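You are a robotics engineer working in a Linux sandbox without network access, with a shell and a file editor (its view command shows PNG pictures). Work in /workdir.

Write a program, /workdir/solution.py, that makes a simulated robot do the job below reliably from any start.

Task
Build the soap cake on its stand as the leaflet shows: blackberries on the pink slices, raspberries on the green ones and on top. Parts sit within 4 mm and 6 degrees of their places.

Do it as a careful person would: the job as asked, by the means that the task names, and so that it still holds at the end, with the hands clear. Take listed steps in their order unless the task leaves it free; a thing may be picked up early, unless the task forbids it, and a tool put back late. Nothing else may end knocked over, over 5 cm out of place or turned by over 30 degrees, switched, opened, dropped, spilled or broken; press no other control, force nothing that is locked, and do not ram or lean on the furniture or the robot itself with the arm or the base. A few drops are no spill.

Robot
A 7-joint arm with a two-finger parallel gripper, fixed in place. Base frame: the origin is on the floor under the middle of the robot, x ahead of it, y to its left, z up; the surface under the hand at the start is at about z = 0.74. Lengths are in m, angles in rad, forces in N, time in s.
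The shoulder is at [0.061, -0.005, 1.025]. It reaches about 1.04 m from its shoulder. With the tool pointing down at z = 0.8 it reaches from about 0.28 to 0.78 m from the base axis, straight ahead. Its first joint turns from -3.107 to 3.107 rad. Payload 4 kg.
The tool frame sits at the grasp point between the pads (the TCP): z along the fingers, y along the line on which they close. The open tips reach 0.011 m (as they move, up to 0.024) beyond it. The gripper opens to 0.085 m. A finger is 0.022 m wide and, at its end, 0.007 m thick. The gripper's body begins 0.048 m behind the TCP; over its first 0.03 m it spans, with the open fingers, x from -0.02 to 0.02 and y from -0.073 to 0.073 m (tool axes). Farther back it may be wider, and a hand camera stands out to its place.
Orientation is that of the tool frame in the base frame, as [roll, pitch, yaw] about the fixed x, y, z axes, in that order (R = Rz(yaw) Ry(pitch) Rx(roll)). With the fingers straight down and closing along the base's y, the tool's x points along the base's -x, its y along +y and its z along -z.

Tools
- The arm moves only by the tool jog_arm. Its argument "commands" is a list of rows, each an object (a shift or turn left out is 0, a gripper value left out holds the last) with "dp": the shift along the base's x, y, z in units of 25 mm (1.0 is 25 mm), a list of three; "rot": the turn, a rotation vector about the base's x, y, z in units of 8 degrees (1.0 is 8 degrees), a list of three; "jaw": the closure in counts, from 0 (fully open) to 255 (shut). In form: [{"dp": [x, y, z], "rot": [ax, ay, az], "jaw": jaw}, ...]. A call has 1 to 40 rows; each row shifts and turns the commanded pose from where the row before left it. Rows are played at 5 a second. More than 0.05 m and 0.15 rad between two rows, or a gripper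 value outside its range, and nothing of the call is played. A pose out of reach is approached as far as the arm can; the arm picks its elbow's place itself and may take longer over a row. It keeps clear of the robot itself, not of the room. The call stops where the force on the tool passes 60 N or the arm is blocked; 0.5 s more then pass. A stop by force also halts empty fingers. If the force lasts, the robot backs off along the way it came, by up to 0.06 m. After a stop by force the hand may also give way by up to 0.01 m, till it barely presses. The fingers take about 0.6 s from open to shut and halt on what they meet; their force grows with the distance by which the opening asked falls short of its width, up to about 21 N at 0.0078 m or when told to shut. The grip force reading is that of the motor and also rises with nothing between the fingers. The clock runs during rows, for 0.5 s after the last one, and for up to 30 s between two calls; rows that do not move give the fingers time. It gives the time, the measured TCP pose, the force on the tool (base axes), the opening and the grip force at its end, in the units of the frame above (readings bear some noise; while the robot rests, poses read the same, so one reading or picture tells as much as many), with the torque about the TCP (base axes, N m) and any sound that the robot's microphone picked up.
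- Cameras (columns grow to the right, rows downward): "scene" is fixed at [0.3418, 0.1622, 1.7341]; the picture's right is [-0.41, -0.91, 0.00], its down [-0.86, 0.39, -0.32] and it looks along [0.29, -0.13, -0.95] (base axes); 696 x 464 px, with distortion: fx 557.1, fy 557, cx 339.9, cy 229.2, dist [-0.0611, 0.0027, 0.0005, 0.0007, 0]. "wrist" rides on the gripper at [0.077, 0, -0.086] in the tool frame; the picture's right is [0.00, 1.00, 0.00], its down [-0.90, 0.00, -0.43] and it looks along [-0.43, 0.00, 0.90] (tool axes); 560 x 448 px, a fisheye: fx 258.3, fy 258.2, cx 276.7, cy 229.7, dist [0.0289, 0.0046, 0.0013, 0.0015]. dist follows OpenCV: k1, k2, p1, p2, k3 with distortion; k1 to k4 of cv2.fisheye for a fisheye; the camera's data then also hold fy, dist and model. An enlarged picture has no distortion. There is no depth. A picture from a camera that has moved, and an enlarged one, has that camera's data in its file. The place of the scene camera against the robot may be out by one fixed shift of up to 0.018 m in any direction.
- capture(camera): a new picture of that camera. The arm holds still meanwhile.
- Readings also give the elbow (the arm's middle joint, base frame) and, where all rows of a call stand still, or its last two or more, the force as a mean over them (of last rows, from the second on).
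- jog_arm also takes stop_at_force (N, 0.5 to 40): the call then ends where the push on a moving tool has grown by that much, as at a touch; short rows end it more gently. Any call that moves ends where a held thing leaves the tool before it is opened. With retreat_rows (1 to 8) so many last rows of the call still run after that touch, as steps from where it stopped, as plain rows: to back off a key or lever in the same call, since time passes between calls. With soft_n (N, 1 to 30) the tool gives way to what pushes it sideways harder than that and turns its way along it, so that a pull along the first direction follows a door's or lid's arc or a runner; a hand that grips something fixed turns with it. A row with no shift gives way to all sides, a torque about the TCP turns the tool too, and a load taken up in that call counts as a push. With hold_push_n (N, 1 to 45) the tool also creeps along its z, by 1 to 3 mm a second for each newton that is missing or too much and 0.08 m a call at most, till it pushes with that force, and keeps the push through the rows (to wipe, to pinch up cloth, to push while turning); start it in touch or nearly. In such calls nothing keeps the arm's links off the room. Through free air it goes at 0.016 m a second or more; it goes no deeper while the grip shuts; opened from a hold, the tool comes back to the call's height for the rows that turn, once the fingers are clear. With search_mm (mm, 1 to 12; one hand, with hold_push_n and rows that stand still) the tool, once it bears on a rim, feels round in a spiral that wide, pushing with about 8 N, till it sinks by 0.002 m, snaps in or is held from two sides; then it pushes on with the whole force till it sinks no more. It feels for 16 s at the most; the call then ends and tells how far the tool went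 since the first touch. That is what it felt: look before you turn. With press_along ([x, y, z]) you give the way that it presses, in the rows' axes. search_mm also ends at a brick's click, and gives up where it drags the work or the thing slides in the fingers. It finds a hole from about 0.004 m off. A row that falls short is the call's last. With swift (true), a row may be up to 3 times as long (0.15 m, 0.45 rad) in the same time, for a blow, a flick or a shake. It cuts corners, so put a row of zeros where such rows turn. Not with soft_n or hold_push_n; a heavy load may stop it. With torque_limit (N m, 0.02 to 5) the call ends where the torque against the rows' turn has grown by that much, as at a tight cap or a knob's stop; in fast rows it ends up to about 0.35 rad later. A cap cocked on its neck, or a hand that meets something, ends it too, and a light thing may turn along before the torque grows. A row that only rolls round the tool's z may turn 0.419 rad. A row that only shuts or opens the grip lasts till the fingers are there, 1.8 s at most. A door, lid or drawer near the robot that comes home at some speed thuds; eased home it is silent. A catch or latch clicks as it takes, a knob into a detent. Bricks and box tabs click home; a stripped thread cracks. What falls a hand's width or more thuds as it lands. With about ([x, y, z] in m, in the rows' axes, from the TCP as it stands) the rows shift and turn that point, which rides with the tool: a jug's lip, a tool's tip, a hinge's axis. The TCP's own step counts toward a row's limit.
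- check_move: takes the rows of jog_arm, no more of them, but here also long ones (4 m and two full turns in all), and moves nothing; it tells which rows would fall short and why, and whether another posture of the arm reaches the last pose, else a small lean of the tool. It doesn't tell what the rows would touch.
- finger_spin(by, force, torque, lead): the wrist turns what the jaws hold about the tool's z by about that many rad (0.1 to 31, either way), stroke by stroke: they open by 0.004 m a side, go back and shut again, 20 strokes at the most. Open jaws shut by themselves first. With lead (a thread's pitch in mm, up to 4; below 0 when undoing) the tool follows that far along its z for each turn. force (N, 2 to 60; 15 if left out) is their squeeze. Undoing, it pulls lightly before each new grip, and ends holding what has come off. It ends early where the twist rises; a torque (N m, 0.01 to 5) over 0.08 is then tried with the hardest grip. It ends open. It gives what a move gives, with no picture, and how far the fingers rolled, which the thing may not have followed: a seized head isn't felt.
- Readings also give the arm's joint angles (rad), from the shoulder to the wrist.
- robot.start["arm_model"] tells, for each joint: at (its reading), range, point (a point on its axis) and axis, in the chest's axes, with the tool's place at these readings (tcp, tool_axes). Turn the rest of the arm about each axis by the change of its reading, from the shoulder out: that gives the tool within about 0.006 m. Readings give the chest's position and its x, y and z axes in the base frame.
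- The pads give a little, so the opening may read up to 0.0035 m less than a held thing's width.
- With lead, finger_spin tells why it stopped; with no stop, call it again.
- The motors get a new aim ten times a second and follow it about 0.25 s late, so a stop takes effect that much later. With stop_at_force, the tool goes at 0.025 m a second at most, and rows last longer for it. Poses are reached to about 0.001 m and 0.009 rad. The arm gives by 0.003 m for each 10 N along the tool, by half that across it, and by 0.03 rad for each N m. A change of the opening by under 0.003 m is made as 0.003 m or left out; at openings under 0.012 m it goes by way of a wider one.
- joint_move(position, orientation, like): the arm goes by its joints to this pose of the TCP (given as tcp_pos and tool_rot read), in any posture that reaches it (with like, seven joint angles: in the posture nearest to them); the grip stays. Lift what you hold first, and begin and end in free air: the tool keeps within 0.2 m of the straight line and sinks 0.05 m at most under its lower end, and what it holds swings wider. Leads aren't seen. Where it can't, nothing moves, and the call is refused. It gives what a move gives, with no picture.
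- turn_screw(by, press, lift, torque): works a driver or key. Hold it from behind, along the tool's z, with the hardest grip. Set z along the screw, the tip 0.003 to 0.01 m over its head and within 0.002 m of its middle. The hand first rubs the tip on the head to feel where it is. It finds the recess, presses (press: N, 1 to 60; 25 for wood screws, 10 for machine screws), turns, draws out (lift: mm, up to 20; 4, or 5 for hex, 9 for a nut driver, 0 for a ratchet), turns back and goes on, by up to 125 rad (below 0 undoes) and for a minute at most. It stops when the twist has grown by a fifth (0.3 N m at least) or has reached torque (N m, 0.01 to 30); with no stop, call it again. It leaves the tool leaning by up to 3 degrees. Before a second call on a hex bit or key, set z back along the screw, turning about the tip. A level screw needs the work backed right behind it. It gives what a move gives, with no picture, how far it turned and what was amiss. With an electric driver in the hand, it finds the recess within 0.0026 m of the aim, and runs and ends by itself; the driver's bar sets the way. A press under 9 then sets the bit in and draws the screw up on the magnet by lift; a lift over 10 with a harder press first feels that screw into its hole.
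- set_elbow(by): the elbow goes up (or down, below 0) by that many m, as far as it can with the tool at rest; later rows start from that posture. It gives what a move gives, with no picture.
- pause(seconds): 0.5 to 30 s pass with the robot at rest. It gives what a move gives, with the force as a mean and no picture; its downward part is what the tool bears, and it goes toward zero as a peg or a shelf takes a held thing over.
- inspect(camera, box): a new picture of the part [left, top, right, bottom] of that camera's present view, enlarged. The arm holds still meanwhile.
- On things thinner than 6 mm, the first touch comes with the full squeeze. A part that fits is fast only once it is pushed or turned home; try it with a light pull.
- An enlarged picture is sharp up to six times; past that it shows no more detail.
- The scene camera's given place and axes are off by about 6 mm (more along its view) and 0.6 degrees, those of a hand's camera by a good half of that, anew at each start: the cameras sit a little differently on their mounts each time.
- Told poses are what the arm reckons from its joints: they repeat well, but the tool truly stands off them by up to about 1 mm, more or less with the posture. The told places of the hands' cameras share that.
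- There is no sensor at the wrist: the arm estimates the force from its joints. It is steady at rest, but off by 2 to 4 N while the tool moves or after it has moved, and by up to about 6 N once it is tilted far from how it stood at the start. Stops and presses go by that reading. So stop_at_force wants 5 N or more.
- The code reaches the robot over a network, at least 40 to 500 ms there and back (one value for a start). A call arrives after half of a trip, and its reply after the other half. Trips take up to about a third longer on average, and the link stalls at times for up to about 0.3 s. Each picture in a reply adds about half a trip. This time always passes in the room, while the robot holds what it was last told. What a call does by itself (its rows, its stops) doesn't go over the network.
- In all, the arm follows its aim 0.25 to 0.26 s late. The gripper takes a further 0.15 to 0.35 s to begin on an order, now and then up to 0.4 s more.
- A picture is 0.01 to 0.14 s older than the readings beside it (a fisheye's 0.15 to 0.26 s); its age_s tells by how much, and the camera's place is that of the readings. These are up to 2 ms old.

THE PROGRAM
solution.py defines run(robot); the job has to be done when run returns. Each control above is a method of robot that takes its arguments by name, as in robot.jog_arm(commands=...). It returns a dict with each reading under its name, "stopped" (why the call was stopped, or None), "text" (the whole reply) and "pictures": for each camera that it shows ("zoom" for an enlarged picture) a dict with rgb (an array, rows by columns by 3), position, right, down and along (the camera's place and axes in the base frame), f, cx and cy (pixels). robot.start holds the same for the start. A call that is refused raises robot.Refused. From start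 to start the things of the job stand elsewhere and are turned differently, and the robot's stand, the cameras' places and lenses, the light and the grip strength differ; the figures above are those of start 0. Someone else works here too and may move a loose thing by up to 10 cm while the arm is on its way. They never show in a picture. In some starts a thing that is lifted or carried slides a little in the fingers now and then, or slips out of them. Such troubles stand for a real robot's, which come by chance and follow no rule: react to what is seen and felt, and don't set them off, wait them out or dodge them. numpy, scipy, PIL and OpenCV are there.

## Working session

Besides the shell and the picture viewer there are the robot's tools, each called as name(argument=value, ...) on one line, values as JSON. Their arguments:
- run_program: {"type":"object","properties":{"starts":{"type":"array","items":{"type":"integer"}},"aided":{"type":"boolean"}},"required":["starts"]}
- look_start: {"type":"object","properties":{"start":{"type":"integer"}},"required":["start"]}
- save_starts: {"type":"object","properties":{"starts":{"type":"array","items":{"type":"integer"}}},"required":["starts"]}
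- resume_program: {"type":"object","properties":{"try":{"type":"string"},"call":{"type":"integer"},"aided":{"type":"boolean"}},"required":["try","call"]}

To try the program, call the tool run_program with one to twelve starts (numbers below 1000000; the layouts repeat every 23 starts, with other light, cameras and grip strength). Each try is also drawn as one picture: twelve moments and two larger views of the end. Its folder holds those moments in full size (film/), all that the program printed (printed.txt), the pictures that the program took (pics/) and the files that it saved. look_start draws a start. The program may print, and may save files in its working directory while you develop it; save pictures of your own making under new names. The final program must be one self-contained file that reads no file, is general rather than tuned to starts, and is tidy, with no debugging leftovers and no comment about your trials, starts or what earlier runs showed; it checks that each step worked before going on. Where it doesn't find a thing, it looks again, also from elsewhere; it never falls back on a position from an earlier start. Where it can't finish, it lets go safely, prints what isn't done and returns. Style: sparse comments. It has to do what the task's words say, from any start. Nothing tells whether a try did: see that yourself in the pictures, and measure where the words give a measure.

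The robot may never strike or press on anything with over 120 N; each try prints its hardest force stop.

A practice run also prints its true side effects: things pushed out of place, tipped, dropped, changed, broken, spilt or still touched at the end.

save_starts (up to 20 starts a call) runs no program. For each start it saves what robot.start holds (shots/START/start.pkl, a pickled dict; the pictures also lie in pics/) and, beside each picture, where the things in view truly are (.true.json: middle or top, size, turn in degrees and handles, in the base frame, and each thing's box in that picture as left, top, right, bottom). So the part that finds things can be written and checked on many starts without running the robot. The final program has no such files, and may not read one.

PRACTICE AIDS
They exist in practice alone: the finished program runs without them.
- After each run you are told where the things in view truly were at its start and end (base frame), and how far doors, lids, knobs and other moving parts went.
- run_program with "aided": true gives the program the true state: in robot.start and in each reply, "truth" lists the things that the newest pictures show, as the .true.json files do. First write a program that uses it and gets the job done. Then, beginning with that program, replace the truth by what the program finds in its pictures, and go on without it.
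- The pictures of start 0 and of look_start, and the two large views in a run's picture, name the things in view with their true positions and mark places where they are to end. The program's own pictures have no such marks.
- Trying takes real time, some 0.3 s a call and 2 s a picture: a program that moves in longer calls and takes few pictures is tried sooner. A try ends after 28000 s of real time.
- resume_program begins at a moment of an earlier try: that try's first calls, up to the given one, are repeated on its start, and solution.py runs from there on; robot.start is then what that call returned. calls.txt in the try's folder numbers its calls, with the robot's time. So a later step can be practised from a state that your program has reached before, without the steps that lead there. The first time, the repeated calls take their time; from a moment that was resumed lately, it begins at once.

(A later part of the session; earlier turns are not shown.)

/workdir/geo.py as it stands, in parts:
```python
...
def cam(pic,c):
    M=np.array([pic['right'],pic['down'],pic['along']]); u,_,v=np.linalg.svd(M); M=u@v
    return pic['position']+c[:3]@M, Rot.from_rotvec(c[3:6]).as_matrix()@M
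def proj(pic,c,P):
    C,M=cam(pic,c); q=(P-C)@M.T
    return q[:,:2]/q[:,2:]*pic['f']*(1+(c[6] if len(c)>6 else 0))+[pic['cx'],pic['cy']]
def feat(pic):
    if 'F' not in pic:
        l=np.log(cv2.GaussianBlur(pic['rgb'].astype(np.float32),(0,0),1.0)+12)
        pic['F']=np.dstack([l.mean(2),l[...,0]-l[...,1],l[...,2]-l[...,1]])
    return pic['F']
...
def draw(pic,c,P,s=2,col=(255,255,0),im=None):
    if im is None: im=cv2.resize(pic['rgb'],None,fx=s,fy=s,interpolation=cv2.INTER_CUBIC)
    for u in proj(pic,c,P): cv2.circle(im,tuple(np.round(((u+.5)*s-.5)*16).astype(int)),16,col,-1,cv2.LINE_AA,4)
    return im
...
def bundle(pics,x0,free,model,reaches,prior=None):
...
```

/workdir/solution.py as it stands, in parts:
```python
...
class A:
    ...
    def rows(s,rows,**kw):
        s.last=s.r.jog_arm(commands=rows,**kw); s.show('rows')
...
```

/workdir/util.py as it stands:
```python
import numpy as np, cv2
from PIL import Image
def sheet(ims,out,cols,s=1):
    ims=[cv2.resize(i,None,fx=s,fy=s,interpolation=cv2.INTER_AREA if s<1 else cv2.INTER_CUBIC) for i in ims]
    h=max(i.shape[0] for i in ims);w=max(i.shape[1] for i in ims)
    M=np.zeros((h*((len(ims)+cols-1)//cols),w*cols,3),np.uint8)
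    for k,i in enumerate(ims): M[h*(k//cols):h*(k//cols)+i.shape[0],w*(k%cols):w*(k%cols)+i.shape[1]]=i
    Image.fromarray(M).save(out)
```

View /workdir/tmp/a.png

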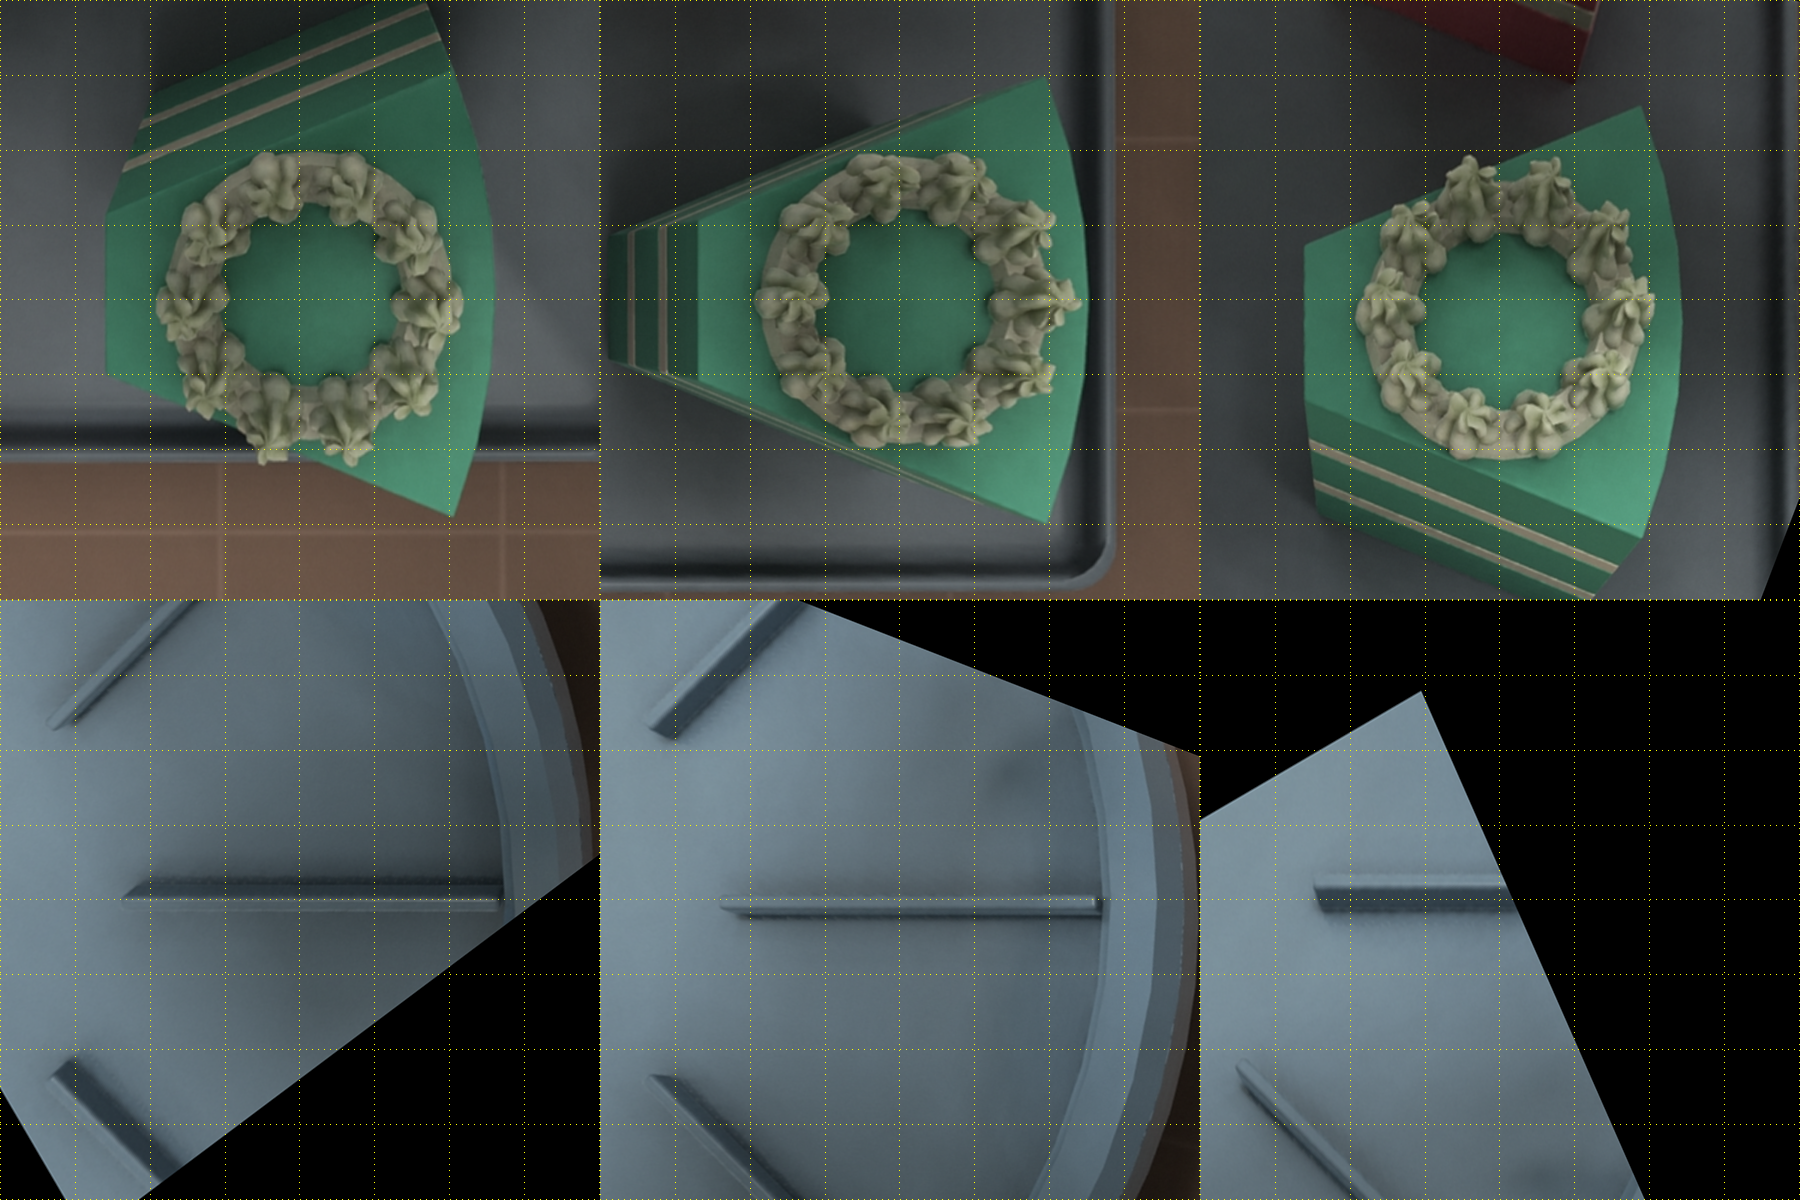

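View /workdir/tmp/b.png

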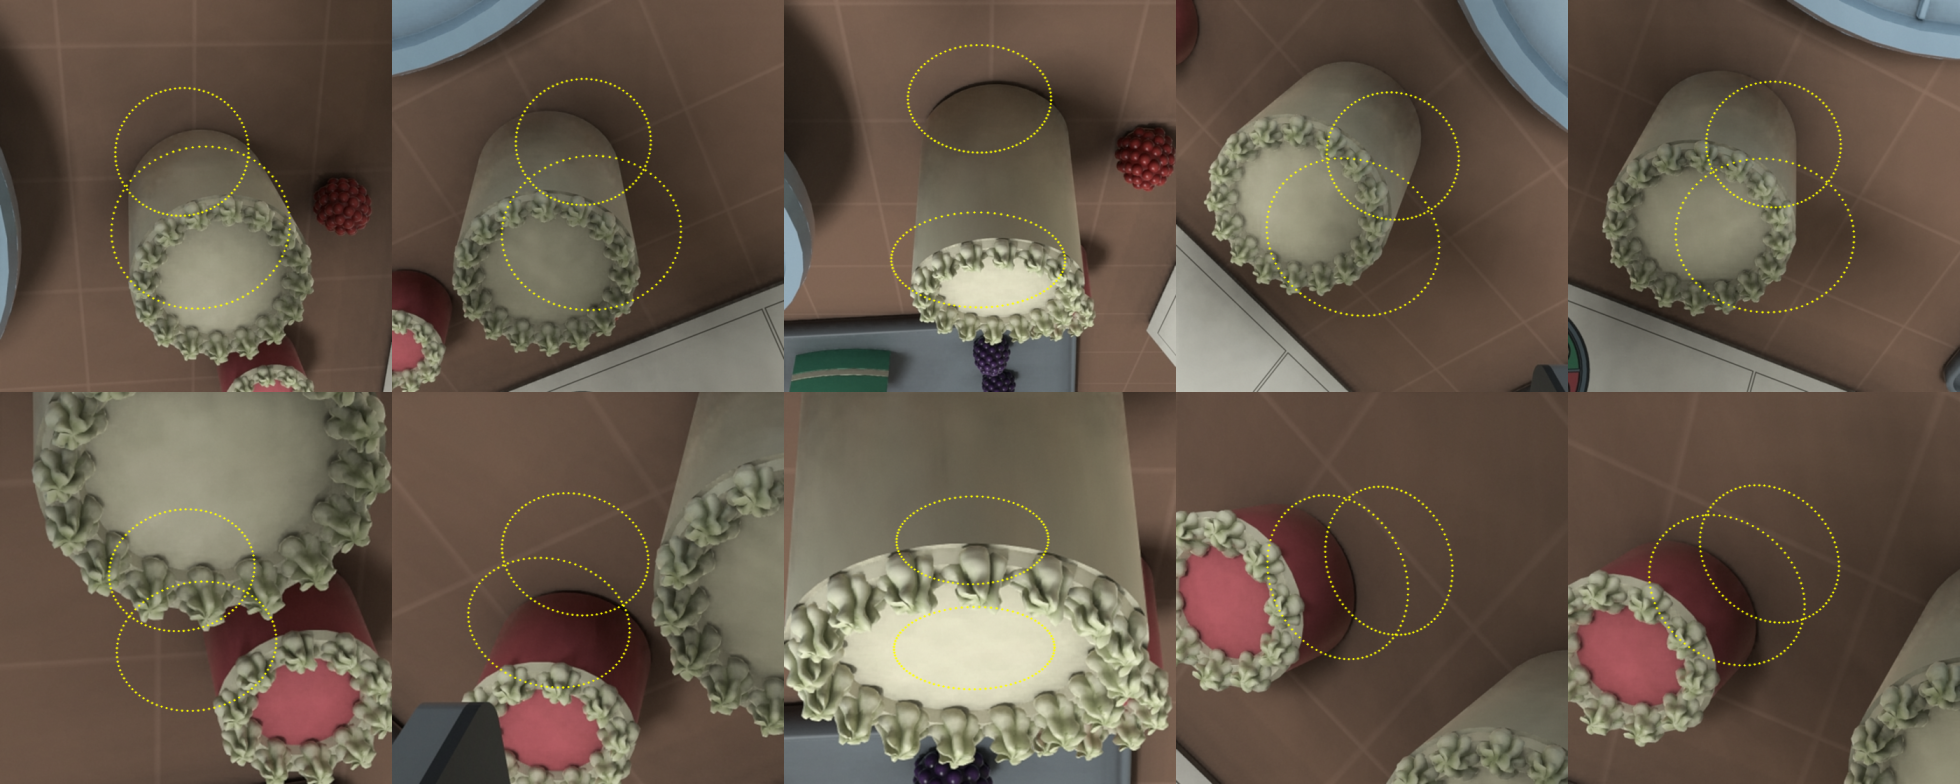

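```bash
cd /workdir; cat > fit3.py <<'EOF'
from geo import *
np.set_printoptions(suppress=True,linewidth=150)
L=pickle.load(open('runs/004_start0/log.pkl','rb'))+pickle.load(open('runs/005_start0/log.pkl','rb'))
c=np.load('tmp/xst.npy')[:7]
A=np.linspace(0,2*np.pi,60,endpoint=False); U=np.c_[np.cos(A),np.sin(A),0*A]; T=np.c_[-np.sin(A),np.cos(A),0*A]; Z=np.tile([0,0,1.],(60,1))
ims=[]
for tag,x0,w,sel,wt in [('core',[0.709,0.024,0.027,0.074,0.74],(-.3,1,0),[0,1,2,3,4],(1,0,0)),('tier',[0.728,-0.058,0.017,0.028,0.74],(0,-1,0),[1,3,4],(0,-1,0))]:
    ps=[l['pic'] for l in L if l['tag']==tag]; ps=[ps[k] for k in sel]
    def model(x,C,j):
        C=cam(ps[j],c)[0]
        o=np.array([x[7],x[8],x[11]]); r,h=x[9],x[10]
        v=C-o; d=np.hypot(*v[:2]); a0=np.arctan2(v[1],v[0]); da=np.arccos(r/d)
        face=np.cos(A-a0)>np.cos(da)+0.05
        P=[o+U*r,o+U*r+Z*h];O=[np.stack([T,-Z],1),np.stack([T,Z],1)];W=[np.tile(w,(60,1)),np.tile(wt,(60,1))];vis=[face,face]
        for s in (-1,1):
            u=np.array([np.cos(a0+s*da),np.sin(a0+s*da),0])
            P.append(o+u*r+Z[:20]*np.linspace(0.05,0.9,20)[:,None]*h);O.append(np.stack([Z[:20],np.tile(u,(20,1))],1));W.append(np.tile(w,(20,1)));vis.append(np.ones(20,bool))
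        return np.concatenate(P),np.concatenate(O),np.concatenate(W).astype(float),np.concatenate(vis)
    x=np.r_[c,x0]
    x=bundle(ps,x,[7,8],model,[30,20,15]);x=bundle(ps,x,[7,8,9,10],model,[20,15,10,6,4]); print(tag,np.round(x[7:],4))
    x=bundle(ps,x,[7,8,9,10,11],model,[6,4]); print(tag,np.round(x[7:],4))
    for j,p in enumerate(ps):
        P,O,W,vis=model(x,None,j); im=draw(p,c,P[vis],1)
        for rr,hh in ([(0.019,0),(0.0235,0.007)] if tag=='core' else [(0.0115,0),(0.0145,0.007)]):
            im=draw(p,c,np.array([x[7],x[8],x[11]+x[10]+hh])+U*rr,1,(0,255,255),im)
        ims.append(im)
sheet(ims,'tmp/a.png',4,0.85)
# berries: sphere fit from masks
ims=[]
for name,ps,P0 in [('black',[l['pic'] for l in L if l['tag']=='berry'][0::2],[0.708,-0.147,0.754]),('rasp',[l['pic'] for l in L if l['tag']=='berry'][1::2],[0.719, -0.246, 0.754]),('top',[[l['pic'] for l in L if l['tag']=='top'][k] for k in (0,2)],[0.755,0.03,0.75])]:
    rays=[]
    for p in ps:
        F=feat(p); m=(F[...,1]>0.3)&(F[...,2]>0.3) if name=='black' else F[...,1]>0.6
        m=cv2.morphologyEx(m.astype(np.uint8),cv2.MORPH_CLOSE,np.ones((5,5)))
        cs=cv2.findContours(m,cv2.RETR_EXTERNAL,cv2.CHAIN_APPROX_NONE)[0]
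        cs=[k for k in cs if cv2.contourArea(k)>3000]
        if not cs: continue
        k=min(cs,key=lambda k:np.linalg.norm(k[:,0].mean(0)-proj(p,c,np.array([P0]))[0]))[:,0]
        if np.linalg.norm(k.mean(0)-proj(p,c,np.array([P0]))[0])>150: continue
        C,M=cam(p,c); d=np.c_[(k-[p['cx'],p['cy']])/p['f'],np.ones(len(k))]@M; d/=np.linalg.norm(d,axis=1,keepdims=True)
        rays.append((C,d,p))
    f=lambda y:np.concatenate([np.linalg.norm(np.cross(y[:3]-C,d),axis=1)-y[3] for C,d,p in rays])
    r=least_squares(f,np.r_[P0,0.0105],x_scale=1e-3); print(name,len(rays),np.round(r.x,4),r.fun.std())
    for C,d,p in rays:
        v=(r.x[:3]-C)/np.linalg.norm(r.x[:3]-C); e1=np.cross(v,[0,0,1]);e1/=np.linalg.norm(e1);e2=np.cross(v,e1)
        im=draw(p,c,r.x[:3]+r.x[3]*(U[:,:1]*e1+U[:,1:2]*e2),1); im=draw(p,c,np.r_[r.x[:2],0.74 if name=='top' else 0.744]+0.008*U,1,(0,255,255),im)
        u=proj(p,c,r.x[None,:3])[0].astype(int); ims.append(cv2.getRectSubPix(im,(300,300),(float(u[0]),float(u[1]))))
sheet(ims,'tmp/b.png',5,1.2)
EOF
time python3 fit3.py
```

```text
n 428 median 3.534529461472222 inl 0.2897196261682243
n 387 median 1.0546237652036665 inl 0.58656330749354
core [0.7086 0.0222 0.0281 0.0752 0.74  ]
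n 382 median 0.7302818738723647 inl 0.7146596858638743
core [0.7085 0.0222 0.0281 0.0731 0.742 ]
n 262 median 4.426125172019511 inl 0.183206106870229
n 244 median 0.8960241909604978 inl 0.6639344262295082
tier [ 0.7364 -0.0606  0.0187  0.0271  0.74  ]
n 243 median 0.7214294144715238 inl 0.831275720164609
tier [ 0.7356 -0.0599  0.0187  0.0268  0.7417]
black 2 [ 0.7073 -0.1479  0.7581  0.0045] 0.0016275524417657947
rasp 4 [ 0.7193 -0.2464  0.7529  0.0107] 0.0007821871962647999
top 2 [0.7656 0.0196 0.7487 0.0108] 0.0006747332353408969
real	0m4.052s
user	0m3.939s
sys	0m0.272s
```

View /workdir/tmp/a.png

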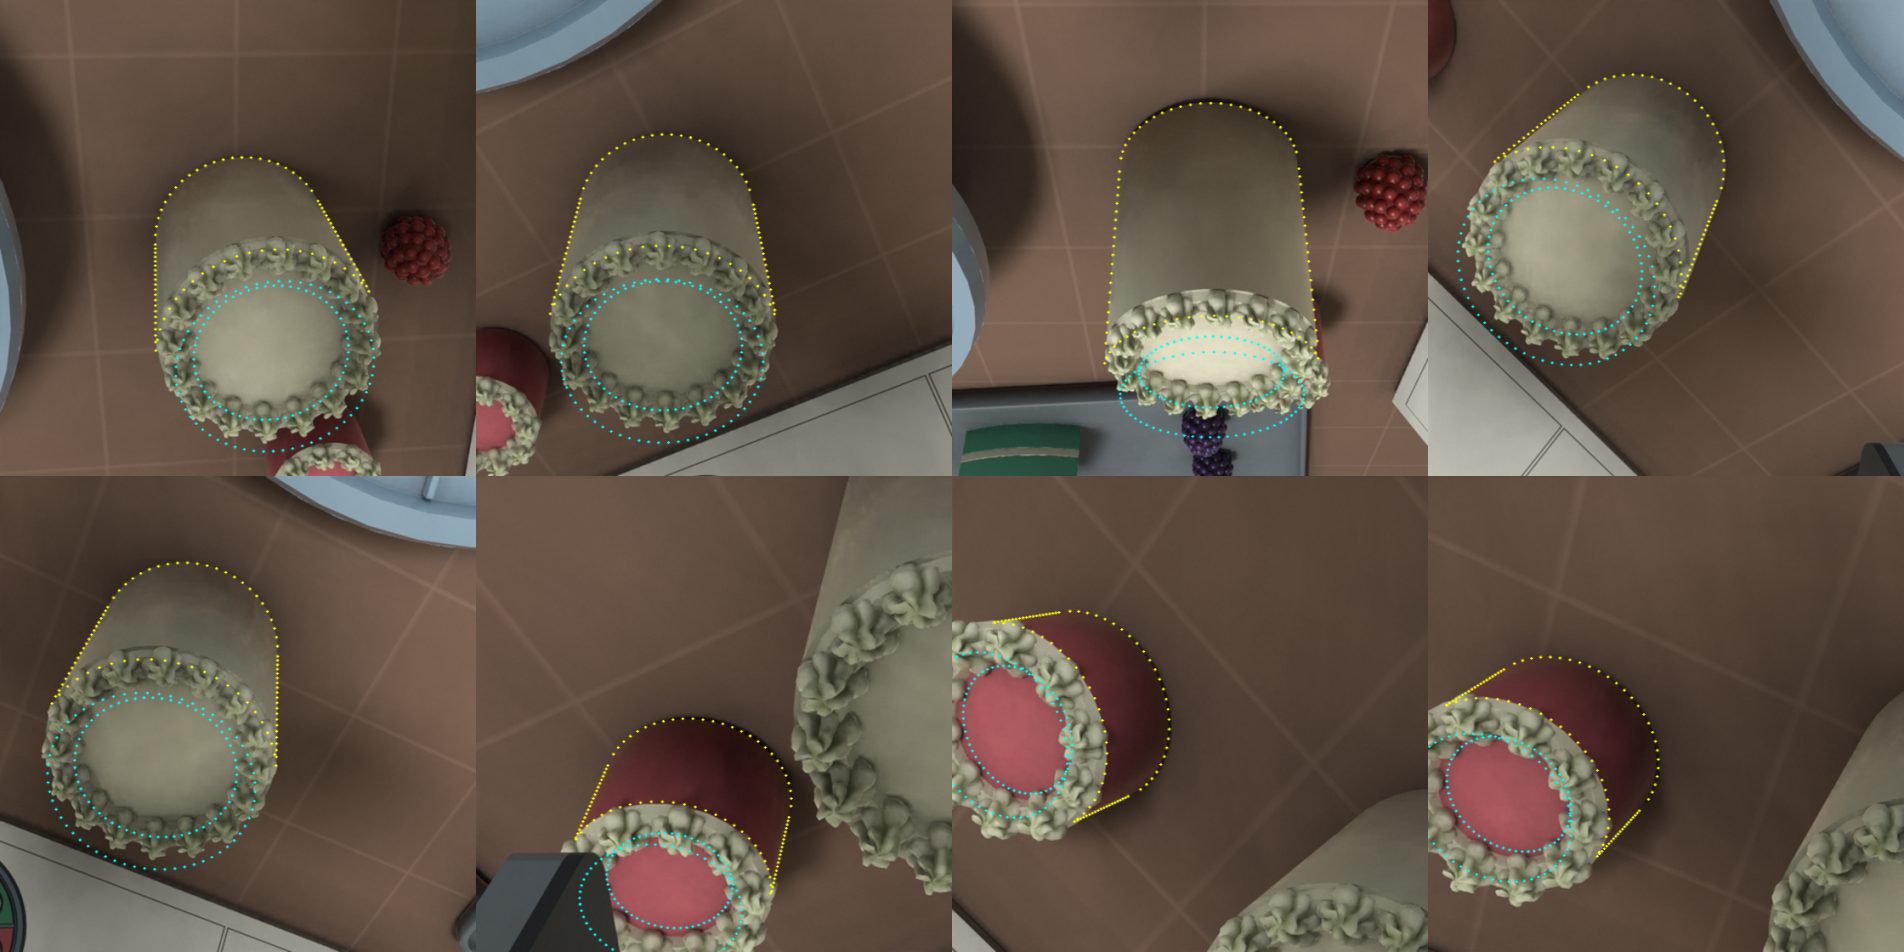

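View /workdir/tmp/b.png

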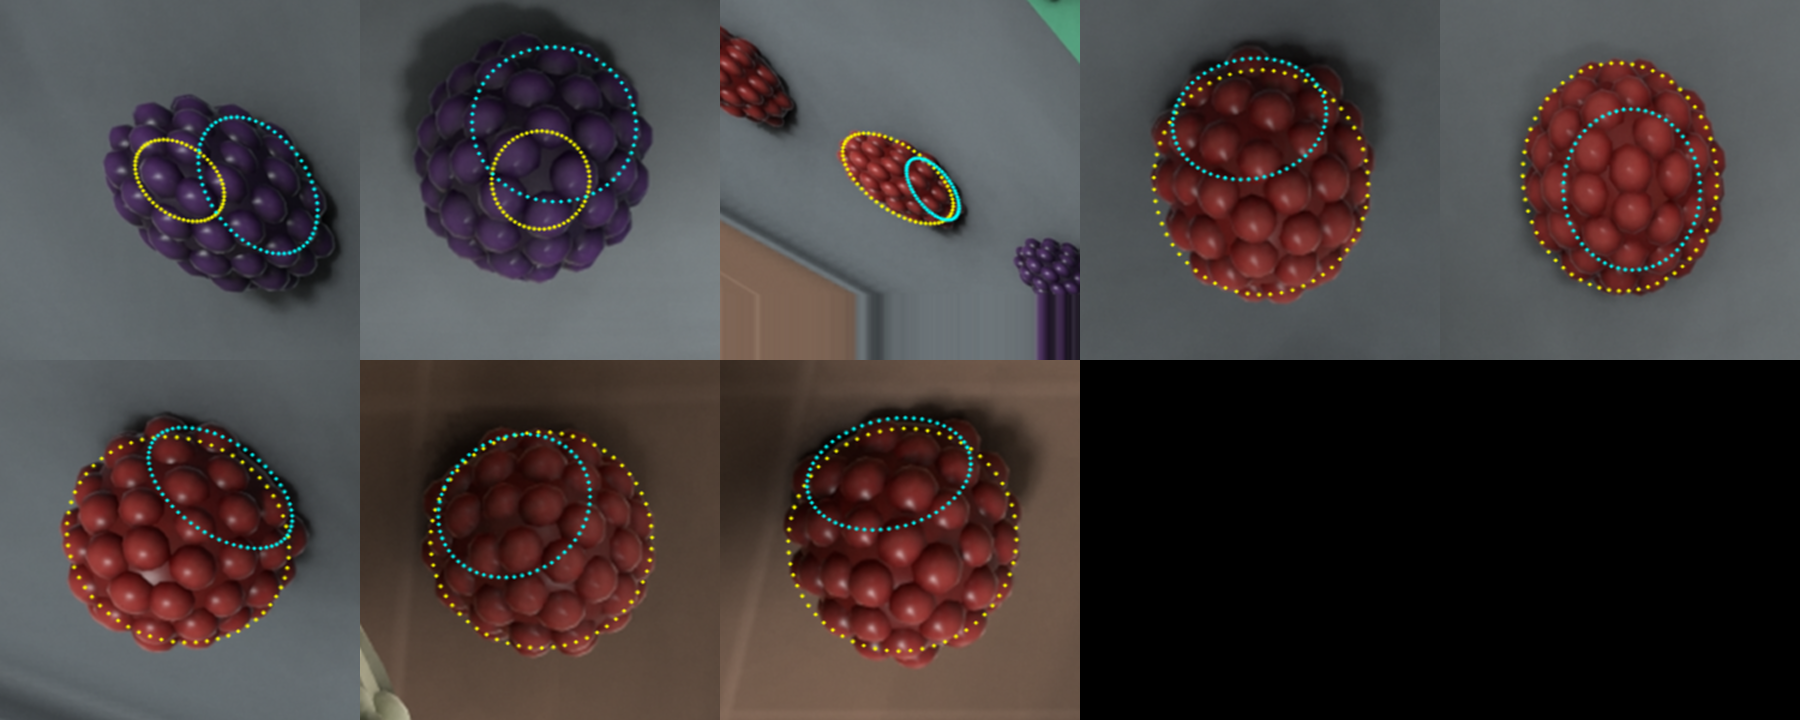

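```bash
cd /workdir; cat > aided.py <<'EOF'
import numpy as np, pickle, time, cv2
from scipy.spatial.transform import Rotation as Rot
def wrap(a): return (a+np.pi)%(2*np.pi)-np.pi
def ori(psi,lean): return Rot.from_euler('ZYX',[psi,-lean,np.pi]).as_matrix()
def tip(w): return 0.011+np.sqrt(0.05715**2-(w/2-0.0051)**2)-0.0435
def jaw(w): return int(np.clip(round((0.0853-w)/0.000335),0,255))
class A:
    def __init__(s,robot):
        s.r=robot; s.last=robot.start
        p=np.array([0.55,0.03,1.0]); s.last=robot.joint_move(position=list(p),orientation=[np.pi,0,0],like=[0.06,0.6,0,1.4,0,1.1,0])
        s.c=np.r_[p,0,0]; s.T={}
    def go(s,p,psi=None,lean=None,step=0.03,hold=0,**kw):
        c=np.r_[p,s.c[3] if psi is None else psi,s.c[4] if lean is None else lean]
        n=max(1,int(np.ceil(max(np.linalg.norm((c-s.c)[:3])/step,np.linalg.norm((c-s.c)[3:])/0.13))))
        W=np.linspace(s.c,c,n+1); rows=[{'dp':list((b-a)[:3]/0.025),'rot':list(Rot.from_matrix(ori(*b[3:])@ori(*a[3:]).T).as_rotvec()/np.radians(8))} for a,b in zip(W,W[1:])]+[{}]*hold
        s.c=c
        for i in range(0,len(rows),40):
            s.last=s.r.jog_arm(commands=rows[i:i+40],**kw)
            if s.last['stopped']:
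                print('  STOP',s.last['stopped'],s.last['tcp_pos'],np.round(p,4),s.last['force'],s.last['text'][-300:].replace('\n',' | ')); s.c[:3]=s.last['tcp_pos']
                R=Rot.from_euler('xyz',s.last['tool_rot']).as_euler('ZYX'); s.c[3]=R[0]; s.c[4]=-R[1]
                return False
        return True
    def grip(s,w): s.last=s.r.jog_arm(commands=[{'jaw':jaw(w) if w else 255},{}]); return s.last['grip_width']
    def see(s,cam='wrist'):
        return s.r.capture(camera=cam)['truth']
    def near(s,name,p,T=None):
        T=[t for t in (T or s.last['truth']) if t['name']==name]
        return min(T,key=lambda t:np.linalg.norm(np.array(t['centre'])-p)) if T else None
    def inhand(s,name,tag):
        t=s.near(name,np.array(s.last['tcp_pos']))
        if t: print('  ',tag,'t',s.last['time_s'],'off',np.round((np.array(t['centre'])-s.last['tcp_pos'])*1000,1),'yaw',round(np.degrees(wrap(np.radians(t['yaw'])-s.c[3]))),'tilt',t['tilt'],'w',s.last['grip_width'],s.last['gripper_force'],s.last['force'],[l for l in s.last['text'].split('\n') if 'sound' in l or 'heard' in l])
def run(robot):
    a=A(robot)
    T=a.see()
    for t in robot.start['truth']:
        if not any(np.linalg.norm(np.array(t['centre'])-u['centre'])<0.01 for u in T): T.append(t)
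    st=[t for t in T if t['name']=='cake stand'][0]
    S=np.array(st['centre']); th0=wrap(4*np.radians(st['yaw']))/4
    for name,k0 in [('pink cake slice',0),('green cake slice',1),('soap blackberry',0),('big soap raspberry',1)]:
        free=[th0+np.pi/4*k for k in range(k0,8,2)]
        for t in [t for t in T if t['name']==name][:4]:
            sl='slice' in name; p=np.array(t['centre']); p0=p.copy()
            for it in range(3):
                az=np.arctan2(p[1],p[0]-0.06); r=np.hypot(p[1],p[0]-0.06)
                if sl:
                    th=np.radians(t['yaw']); psi=wrap(2*(th+np.pi/2))/2; lean=0
                else: psi=az; lean=max(0.,np.arcsin((r-0.69)/0.31))
                if it==0: a.go([*a.c[:2],0.90]); a.go([*p[:2],0.90],psi,lean); a.grip(0.07 if sl else 0.04)
                a.go([*p[:2],0.84],psi,lean)
                t=a.near(name,p,a.see()); q=np.array(t['centre'])
                if np.linalg.norm(q-p)<0.002: break
                print('MOVED',name,p,q,t['yaw'],a.last['time_s']); p=q
            w=0.052 if sl else 0.021; Rz=ori(psi,lean)[:,2]
            g=np.r_[p[:2],t['foot_top_z'][0]+(0.025 if sl else 0.004+0.011*np.sin(lean)*0.5)]-Rz*tip(w)
            a.go(g-Rz*0.04); a.go(g,step=0.01,stop_at_force=8)
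            print(name,p,'lean',round(lean,2),'q',a.last['joint angles'])
            a.inhand(name,'pre'); a.grip(0); a.inhand(name,'gripped')
            a.go(g+[0,0,0.02]); a.inhand(name,'up2')
            a.go([*g[:2],0.885]); a.inhand(name,'up')
            st2=a.near('cake stand',S)
            if st2 and np.linalg.norm(S-st2['centre'])>0.002: print('STAND MOVED',S,st2); S=np.array(st2['centre'])
            if sl:
                tt=min(free,key=lambda f:abs(wrap(psi+f-th))); psi2=wrap(psi+tt-th); z=0.786-t['foot_top_z'][0]+g[2]+0.0005
            else: tt=free[0]; psi2=0; z=0.833-t['foot_top_z'][0]+g[2]+0.003
            free.remove(tt)
            d=S[:2]+(0.056 if sl else 0.0572)*np.array([np.cos(tt),np.sin(tt)])-ori(psi2,lean)[:2,2]*tip(w)
            a.go([*(d+g[:2])/2,0.885],(psi+psi2)/2); a.inhand(name,'mid')
            a.go([*d,0.885],psi2); a.see(); a.inhand(name,'over')
            if a.last['grip_width']<0.01:
                print('LOST'); a.see('scene'); print(a.near(name,p,a.see())); continue
            a.go([*d,z+0.01],step=0.005,stop_at_force=8) and a.go([*d,z],step=0.002,stop_at_force=6); a.inhand(name,'down')
            a.grip(w+0.008); a.inhand(name,'open')
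            a.go([*d,0.90]); a.inhand(name,'away')
            if abs(a.last['joint angles'][2])>0.7: a.last=robot.set_elbow(by=0.2); print('elbow',a.last['joint angles'],a.last['tcp_pos'],a.c)
    a.go([*a.c[:2],1.0]); a.see()
EOF
cp aided.py solution.py
```

```text
(no output)
```

run_program(starts=[0], aided=true)

```text
start 0: the program ran to its end; ended at 341 s after 253 calls; force stops 0; side effects: none; picture: runs/006_start0/film.png
truly, at the start (base frame, m): cake stand middle [0.55, 0.033, 0.766], turned -98.0 degrees; pink cake slice middle [0.532, 0.317, 0.771], turned 90.0 degrees; soap blackberry middle [0.722, 0.343, 0.754], turned -90.0 degrees; green cake slice middle [0.629, 0.317, 0.771], turned 90.0 degrees; big soap raspberry middle [0.722, 0.243, 0.754], turned -90.0 degrees; pink cake slice middle [0.532, -0.29, 0.771], turned -84.0 degrees; soap blackberry middle [0.722, 0.293, 0.754], turned -90.0 degrees; green cake slice middle [0.618, -0.183, 0.771], turned 96.0 degrees; big soap raspberry middle [0.722, 0.193, 0.754], turned -90.0 degrees; pink cake slice middle [0.629, -0.28, 0.771], turned -84.0 degrees; soap blackberry middle [0.708, -0.147, 0.754], turned -84.0 degrees; green cake slice middle [0.522, -0.193, 0.771], turned 96.0 degrees; big soap raspberry middle [0.719, -0.246, 0.754], turned -84.0 degrees; pink cake slice middle [0.629, 0.219, 0.771], turned -90.0 degrees; soap blackberry middle [0.713, -0.197, 0.754], turned -84.0 degrees; green cake slice middle [0.532, 0.219, 0.771], turned -90.0 degrees
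truly, at the end (base frame, m): cake stand middle [0.55, 0.033, 0.766], turned -98.0 degrees; pink cake slice middle [0.554, 0.036, 0.815], turned 72.0 degrees; soap blackberry middle [0.603, 0.027, 0.796], turned -113.0 degrees; green cake slice middle [0.504, 0.152, 0.769], turned -60.0 degrees; big soap raspberry middle [0.634, 0.227, 0.754], turned -94.0 degrees; pink cake slice middle [0.542, -0.022, 0.813], turned -97.0 degrees; soap blackberry middle [0.555, 0.082, 0.796], turned -113.0 degrees; green cake slice middle [0.676, 0.051, 0.784], turned 75.0 degrees; big soap raspberry middle [0.516, 0.079, 0.796], turned -111.0 degrees; pink cake slice middle [0.716, 0.097, 0.767], turned -118.0 degrees; soap blackberry middle [0.493, 0.043, 0.844], turned -68.0 degrees; green cake slice middle [0.427, -0.085, 0.76], turned 41.0 degrees; big soap raspberry middle [0.504, -0.005, 0.796], turned -70.0 degrees; pink cake slice middle [0.493, 0.042, 0.813], turned 172.0 degrees; soap blackberry middle [0.543, -0.024, 0.844], turned -67.0 degrees; green cake slice middle [0.584, -0.013, 0.813], turned -53.0 degrees
-50.8 -18.1] yaw -110 tilt 0 w 0.0403 0.0 [-1.4, -0.4, 0.6] []
   gripped t 290.9 off [  1.1 -50.9 -18.2] yaw -110 tilt 0 w 0.0 15.2 [-2.0, -0.1, 0.2] []
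   up2 t 291.7 off [  1.2 -51.5 -38. ] yaw -110 tilt 0 w 0.0 15.5 [-1.7, -1.0, -1.0] []
   up t 293.2 off [   0.7  -51.1 -130.2] yaw -110 tilt 0 w 0.0 15.4 [-1.7, 1.9, -0.4] []
   mid t 294.6 off [ -23.2   70.7 -130.7] yaw -104 tilt 0 w 0.0 15.5 [-0.8, -0.5, -0.3] []
   over t 296.0 off [  39.6  157.8 -130.3] yaw -94 tilt 0 w 0.0 15.6 [-1.2, 0.1, 0.6] []
LOST
{'name': 'big soap raspberry', 'centre': [0.722, 0.193, 0.754], 'size': [0.021, 0.021, 0.021], 'yaw': -90.0, 'tilt': 0, 'foot_top_z': [0.744, 0.765]}
big soap raspberry [0.722 0.193 0.754] lean 0.0 q [0.274, 1.201, -0.031, 0.679, 0.03, 1.265, -0.014]
   pre t 305.1 off [ -0.1  -1.5 -18.2] yaw -106 tilt 0 w 0.04 0.0 [-1.9, -0.8, 0.9] []
   gripped t 306.5 off [ -0.9  -0.5 -17. ] yaw -112 tilt 1 w 0.0197 20.3 [-1.2, -0.8, 0.5] []
   up2 t 307.3 off [ -0.6  -0.3 -17.3] yaw -112 tilt 1 w 0.0197 21.0 [-0.9, -0.7, 0.0] []
   up t 308.7 off [ -0.9  -0.7 -17.4] yaw -112 tilt 1 w 0.0197 20.5 [-0.7, -0.5, -1.5] []
   mid t 310.1 off [  0.    0.2 -17.2] yaw -112 tilt 2 w 0.0197 21.1 [-2.3, -0.4, 1.6] []
   over t 311.5 off [ -0.4  -0.3 -18. ] yaw -112 tilt 2 w 0.0197 20.7 [-1.0, -1.0, -0.3] []
   down t 314.6 off [ -0.8   0.3 -17.7] yaw -112 tilt 2 w 0.0197 20.6 [-2.0, 0.1, 0.1] []
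   open t 316.0 off [  0.3  -0.7 -67.6] yaw -111 tilt 0 w 0.0293 0.0 [-2.0, 0.1, 0.1] []
   away t 317.0 off [   0.2   -0.8 -103.8] yaw -111 tilt 0 w 0.0293 0.1 [-1.8, -1.1, -0.8] []
big soap raspberry [ 0.719 -0.246  0.754] lean 0.04 q [-0.326, 1.19, 0.108, 0.702, -0.108, 1.215, 0.044]
   pre t 327.2 off [  0.5  -2.4 -18.3] yaw -64 tilt 0 w 0.0403 0.1 [-0.7, -0.7, -0.5] []
   gripped t 328.6 off [  1.9  -0.2 -17.8] yaw -68 tilt 0 w 0.0197 21.0 [-1.0, 0.4, -0.4] []
   up2 t 329.4 off [  1.7  -0.6 -17.4] yaw -68 tilt 0 w 0.0197 20.6 [-2.1, 0.0, -0.9] []
   up t 330.8 off [  1.9  -0.3 -17.6] yaw -68 tilt 0 w 0.0197 20.7 [-1.4, -1.5, -0.3] []
   mid t 332.5 off [  1.7  -0.5 -17.7] yaw -68 tilt 0 w 0.0197 20.9 [-2.2, -1.6, 0.2] []
   over t 334.3 off [  1.6   0.1 -17.2] yaw -67 tilt 0 w 0.0197 21.0 [-1.9, -0.2, -0.1] []
   down t 337.4 off [  1.4  -0.4 -17.3] yaw -68 tilt 0 w 0.0197 19.9 [-0.7, -0.3, 0.3] []
   open t 338.8 off [  1.3  -5.3 -67.5] yaw -70 tilt 0 w 0.0296 0.0 [-0.9, -0.5, 0.8] []
   away t 339.8 off [   1.3   -5.2 -103.3] yaw -70 tilt 0 w 0.0296 0.0 [-1.7, -0.7, -0.7] []
```

```bash
cd /workdir; cut -c1-330 runs/006_start0/printed.txt | awk 'NR<=32 || (NR>=70 && NR<=110)'; grep -E "MOVED|LOST|STOP" runs/006_start0/printed.txt | cut -c1-200
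```

```text
pink cake slice [0.532 0.317 0.771] lean 0 q [0.578, 0.876, -0.023, 1.367, 0.023, 0.901, -0.606]
   pre t 17.6 off [  0.3   0.2 -18.2] yaw 90 tilt 0 w 0.0699 0.0 [-1.4, -0.5, 0.6] []
   gripped t 19.7 off [  0.3   0.1 -18.5] yaw 90 tilt 0 w 0.0525 20.9 [-1.1, -0.7, 0.7] []
   up2 t 20.7 off [ -0.7  -0.3 -18.7] yaw 90 tilt 0 w 0.0525 20.5 [-0.9, 0.8, -0.7] []
   up t 21.9 off [  4.1  -0.3 -22.9] yaw 90 tilt 2 w 0.0525 20.3 [-0.9, -0.7, -2.1] []
   mid t 23.2 off [  4.4  -0.6 -23.3] yaw 90 tilt 2 w 0.0525 20.2 [-2.1, 1.2, 0.0] []
   over t 24.6 off [  4.9  -1.  -22.8] yaw 90 tilt 2 w 0.0525 20.5 [-1.0, -0.4, -0.3] []
  STOP stopped in row 4: the force on the tool changed by as much as was asked; the commanded pose now lies on the row's line, as far along as the tool got [0.5579, 0.0884, 0.8406] [0.5578 0.0885 0.8322] [-0.1, 0.4, 0.9] w a turn about the tool's z of: [3.491, -4.189] | chest position: [-0.0, -0.0001, 1.0248] | chest axes: [[1.0
   down t 28.6 off [  4.1  -0.4 -22.6] yaw 90 tilt 1 w 0.0525 20.5 [-0.1, 0.4, 0.9] []
   open t 30.0 off [  3.   -0.4 -24.6] yaw 89 tilt 5 w 0.06 0.0 [0.0, 0.0, 1.7] []
   away t 31.0 off [  4.3   0.  -84.9] yaw 89 tilt 5 w 0.06 0.1 [-0.4, -1.1, -1.3] []
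pink cake slice [ 0.532 -0.29   0.771] lean 0 q [-0.564, 0.85, -0.016, 1.428, 0.01, 0.869, 0.648]
   pre t 40.7 off [  0.6  -0.1 -18.3] yaw -90 tilt 0 w 0.0696 0.1 [-0.6, 0.8, 0.4] []
   gripped t 42.5 off [  0.9  -0.3 -19. ] yaw -90 tilt 0 w 0.0525 20.4 [-1.5, 0.4, 0.4] []
   up2 t 43.3 off [  0.4  -0.1 -18.3] yaw -90 tilt 0 w 0.0525 21.0 [-1.4, -0.3, -1.2] []
   up t 44.5 off [  0.9  -0.6 -19.1] yaw -90 tilt 0 w 0.0525 20.6 [-1.2, -0.7, -3.6] []
   mid t 46.1 off [  1.3   0.1 -18.8] yaw -90 tilt 0 w 0.0525 20.7 [-1.0, -1.7, 0.3] []
   over t 47.7 off [  0.9   0.2 -18.8] yaw -90 tilt 0 w 0.0525 20.7 [-1.0, -0.3, -1.1] []
   down t 52.0 off [  0.6   0.  -18.9] yaw -90 tilt 0 w 0.0525 20.5 [-1.2, -0.8, 0.8] []
   open t 53.4 off [  0.6  -0.1 -18.9] yaw -90 tilt 0 w 0.06 0.1 [-0.6, -0.6, 0.0] []
   away t 54.6 off [  1.1  -0.1 -87.3] yaw -90 tilt 0 w 0.06 0.1 [-0.8, -0.5, -0.7] []
pink cake slice [ 0.629 -0.28   0.771] lean 0 q [-0.464, 1.014, -0.007, 1.049, 0.005, 1.082, 0.555]
   pre t 63.5 off [  1.1   0.  -17.6] yaw -90 tilt 0 w 0.0696 0.1 [-0.8, 0.1, 1.0] []
   gripped t 65.5 off [ -0.6  -0.7 -18.6] yaw -90 tilt 0 w 0.0525 21.0 [-1.8, 0.4, 2.3] []
   up2 t 66.5 off [  0.    0.2 -18.6] yaw -90 tilt 0 w 0.0525 20.7 [0.3, 0.0, -1.9] []
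   up t 67.7 off [  0.    0.1 -18.2] yaw -90 tilt 0 w 0.0525 20.8 [-1.6, -2.1, -1.6] []
   mid t 69.5 off [ -0.5  -0.4 -19. ] yaw -90 tilt 0 w 0.0525 21.0 [-0.6, -0.7, -0.5] []
   over t 71.3 off [ -0.1  -0.4 -18.4] yaw -90 tilt 0 w 0.0525 20.9 [-1.0, -0.2, -0.1] []
   down t 75.7 off [  0.5  -0.4 -18.9] yaw -90 tilt 0 w 0.0525 20.6 [-1.7, 0.5, -0.1] []
   open t 77.0 off [  0.8   0.3 -17.9] yaw -90 tilt 0 w 0.06 0.0 [-1.2, -0.2, 0.3] []
   away t 78.4 off [  0.9   0.  -86. ] yaw -90 tilt 0 w 0.06 0.1 [-1.4, -0.4, -0.8] []
pink cake slice [0.629 0.219 0.771] lean 0 q [0.372, 0.956, 0.019, 1.182, -0.019, 1.005, -0.356]
   mid t 160.2 off [  0.5   1.5 -17.6] yaw 89 tilt 0 w 0.0525 20.6 [-1.1, -0.8, -1.4] []
   over t 162.6 off [ -0.7   0.5 -16.6] yaw 89 tilt 22 w 0.0525 21.0 [-0.7, -0.4, 0.4] []
  STOP stopped in row 6: the force on the tool changed by as much as was asked; the commanded pose now lies on the row's line, as far along as the tool got [0.5037, 0.0011, 0.8699] [ 5.053e-01 -7.000e-04  8.422e-01] [-0.2, -0.4, -1.3] ow a turn about the tool's z of: [6.283, -1.92] | chest position: [-0.0, -0.0001, 1.0248] | che
   down t 164.5 off [ -0.7   0.9 -13.9] yaw 90 tilt 39 w 0.0525 20.7 [-0.2, -0.4, -1.3] []
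   open t 165.8 off [ -4.1   3.3 -25.1] yaw 99 tilt 48 w 0.06 0.4 [-1.1, -1.5, -0.8] []
   away t 166.8 off [ -54.7  -37.4 -109.8] yaw -89 tilt 113 w 0.06 0.0 [0.5, -0.5, 0.7] []
green cake slice [0.532 0.219 0.771] lean 0 q [0.433, 0.789, 0.007, 1.567, -0.007, 0.787, -0.428]
   pre t 177.5 off [ -1.    1.2 -18.7] yaw -90 tilt 0 w 0.0699 0.1 [-1.7, -2.0, 2.0] []
   gripped t 179.6 off [ -1.    0.2 -19. ] yaw -90 tilt 0 w 0.0525 20.8 [-1.5, -1.5, 2.6] []
   up2 t 180.4 off [ -1.2   0.2 -19. ] yaw -90 tilt 0 w 0.0525 20.9 [-1.1, -0.1, -1.0] []
   up t 181.6 off [ -1.7   0.2 -19.2] yaw -90 tilt 0 w 0.0525 21.2 [-1.4, -0.5, -0.2] []
   mid t 182.9 off [ -1.6  -0.7 -19. ] yaw -90 tilt 0 w 0.0525 20.7 [-0.8, -0.4, -0.9] []
   over t 184.3 off [  0.6   0.4 -13.4] yaw -90 tilt 13 w 0.0525 20.6 [-0.5, 0.9, -0.2] []
  STOP stopped in row 9: the force on the tool changed by as much as was asked; the commanded pose now lies on the row's line, as far along as the tool got [0.5857, -0.0138, 0.8542] [ 0.5837 -0.0117  0.8422] [-1.8, -0.4, -1.2] w a turn about the tool's z of: [4.538, -3.142] | chest position: [-0.0, -0.0001, 1.0248] | chest axes:
   down t 186.9 off [  0.3   0.8 -13.2] yaw -90 tilt 13 w 0.0525 21.2 [-1.8, -0.4, -1.2] []
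   open t 188.1 off [ -1.4  -0.6 -41.7] yaw -90 tilt 0 w 0.06 0.0 [-0.6, -1.3, -0.2] []
   away t 189.1 off [  1.5  -2.7 -87.3] yaw -90 tilt 0 w 0.06 0.1 [-0.9, -0.2, 0.3] []
soap blackberry [0.722 0.343 0.754] lean 0.18 q [0.456, 1.194, -0.077, 0.717, 0.08, 1.061, -0.035]
   pre t 198.9 off [  5.3   0.9 -18.1] yaw -117 tilt 0 w 0.04 0.0 [-0.7, 0.9, 1.3] []
   gripped t 200.5 off [  4.5   2.8 -19.3] yaw -113 tilt 0 w 0.0191 21.4 [-1.5, 0.3, 1.5] []
   up2 t 201.4 off [  5.1   2.5 -19.3] yaw -113 tilt 0 w 0.0191 20.8 [-1.8, 0.9, 0.6] []
   up t 202.8 off [  4.3   2.8 -19.5] yaw -113 tilt 0 w 0.0191 20.9 [-2.0, 0.3, -0.2] []
   mid t 204.6 off [  5.5   0.9 -19.1] yaw -113 tilt 0 w 0.0191 20.3 [0.3, 0.1, -0.6] []
   over t 206.6 off [  5.7   0.  -19.2] yaw -113 tilt 0 w 0.0191 20.4 [-1.7, -0.5, -0.9] []
   down t 209.7 off [  5.    0.1 -18.7] yaw -113 tilt 0 w 0.0191 20.5 [-1.3, -0.6, 0.6] []
   open t 211.1 off [  2.    0.1 -68.8] yaw -113 tilt 0 w 0.0287 0.0 [-1.5, -0.5, 0.9] []
   away t 212.1 off [   3.2    0.2 -103.8] yaw -113 tilt 0 w 0.0287 0.0 [-0.7, 0.0, -1.1] []
soap blackberry [0.722 0.293 0.754] lean 0.11 q [0.4, 1.196, -0.063, 0.698, 0.063, 1.148, -0.024]
   pre t 221.3 off [  4.3  -0.7 -18.2] yaw -114 tilt 0 w 0.04 0.0 [-1.5, -0.5, -0.5] []
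   gripped t 222.7 off [  3.3   1.4 -18.3] yaw -112 tilt 0 w 0.0197 20.8 [-1.3, -0.5, 0.2] []
   up2 t 223.6 off [  3.7   1.2 -18. ] yaw -112 tilt 0 w 0.0197 19.9 [-1.7, -0.6, 1.0] []
   up t 225.0 off [  3.9   2.  -18.4] yaw -112 tilt 0 w 0.0197 21.1 [-0.2, -1.3, -0.7] []
   mid t 226.6 off [  4.    0.7 -17.8] yaw -112 tilt 0 w 0.0197 21.1 [-0.8, 0.7, 1.3] []
   over t 228.2 off [  4.3   0.1 -18. ] yaw -112 tilt 0 w 0.0197 20.7 [-0.5, -1.6, 0.6] []
   down t 231.3 off [  4.    0.4 -17.7] yaw -112 tilt 1 w 0.0197 20.8 [-2.4, 0.7, -1.0] []
   open t 232.7 off [  0.9  -9.7 -68.6] yaw -113 tilt 0 w 0.0296 0.1 [-1.5, 0.9, 0.6] []
   away t 233.7 off [   1.1   -9.7 -103.2] yaw -113 tilt 0 w 0.0296 0.0 [-1.4, -1.0, -1.0] []
soap blackberry [ 0.708 -0.147  0.754] lean 0.0 q [-0.199, 1.115, 0.07, 0.873, -0.075, 1.164, 0.038]
   pre t 243.7 off [  0.7  -2.1 -18.9] yaw -71 tilt 0 w 0.0409 0.7 [-0.8, 0.5, 2.5] []
   gripped t 245.0 off [  0.4  -1.  -17. ] yaw -69 tilt 7 w 0.0197 21.4 [-1.4, -0.5, 0.4] []
   up2 t 245.8 off [  0.4  -0.6 -16.6] yaw -69 tilt 7 w 0.0197 20.7 [-1.5, 0.2, -0.7] []
  STOP stopped in row 4: the force on the tool changed by as much as was asked; the commanded pose now lies on the row's line, as far along as the tool got [0.5579, 0.0884, 0.8406] [0.5578 0.0885 0.83
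  STOP stopped in row 6: the force on the tool changed by as much as was asked; the commanded pose now lies on the row's line, as far along as the tool got [0.4938, 0.0401, 0.8337] [0.4945 0.0408 0.83
  STOP stopped in row 4: the force on the tool changed by as much as was asked; the commanded pose now lies on the row's line, as far along as the tool got [0.5164, 0.0773, 0.8789] [0.5163 0.0777 0.84
  STOP stopped in row 7: the force on the tool changed by as much as was asked; the commanded pose now lies on the row's line, as far along as the tool got [0.5961, 0.066, 0.8662] [0.5947 0.0667 0.842
  STOP stopped in row 6: the force on the tool changed by as much as was asked; the commanded pose now lies on the row's line, as far along as the tool got [0.5037, 0.0011, 0.8699] [ 5.053e-01 -7.000e
  STOP stopped in row 9: the force on the tool changed by as much as was asked; the commanded pose now lies on the row's line, as far along as the tool got [0.5857, -0.0138, 0.8542] [ 0.5837 -0.0117  
LOST
```

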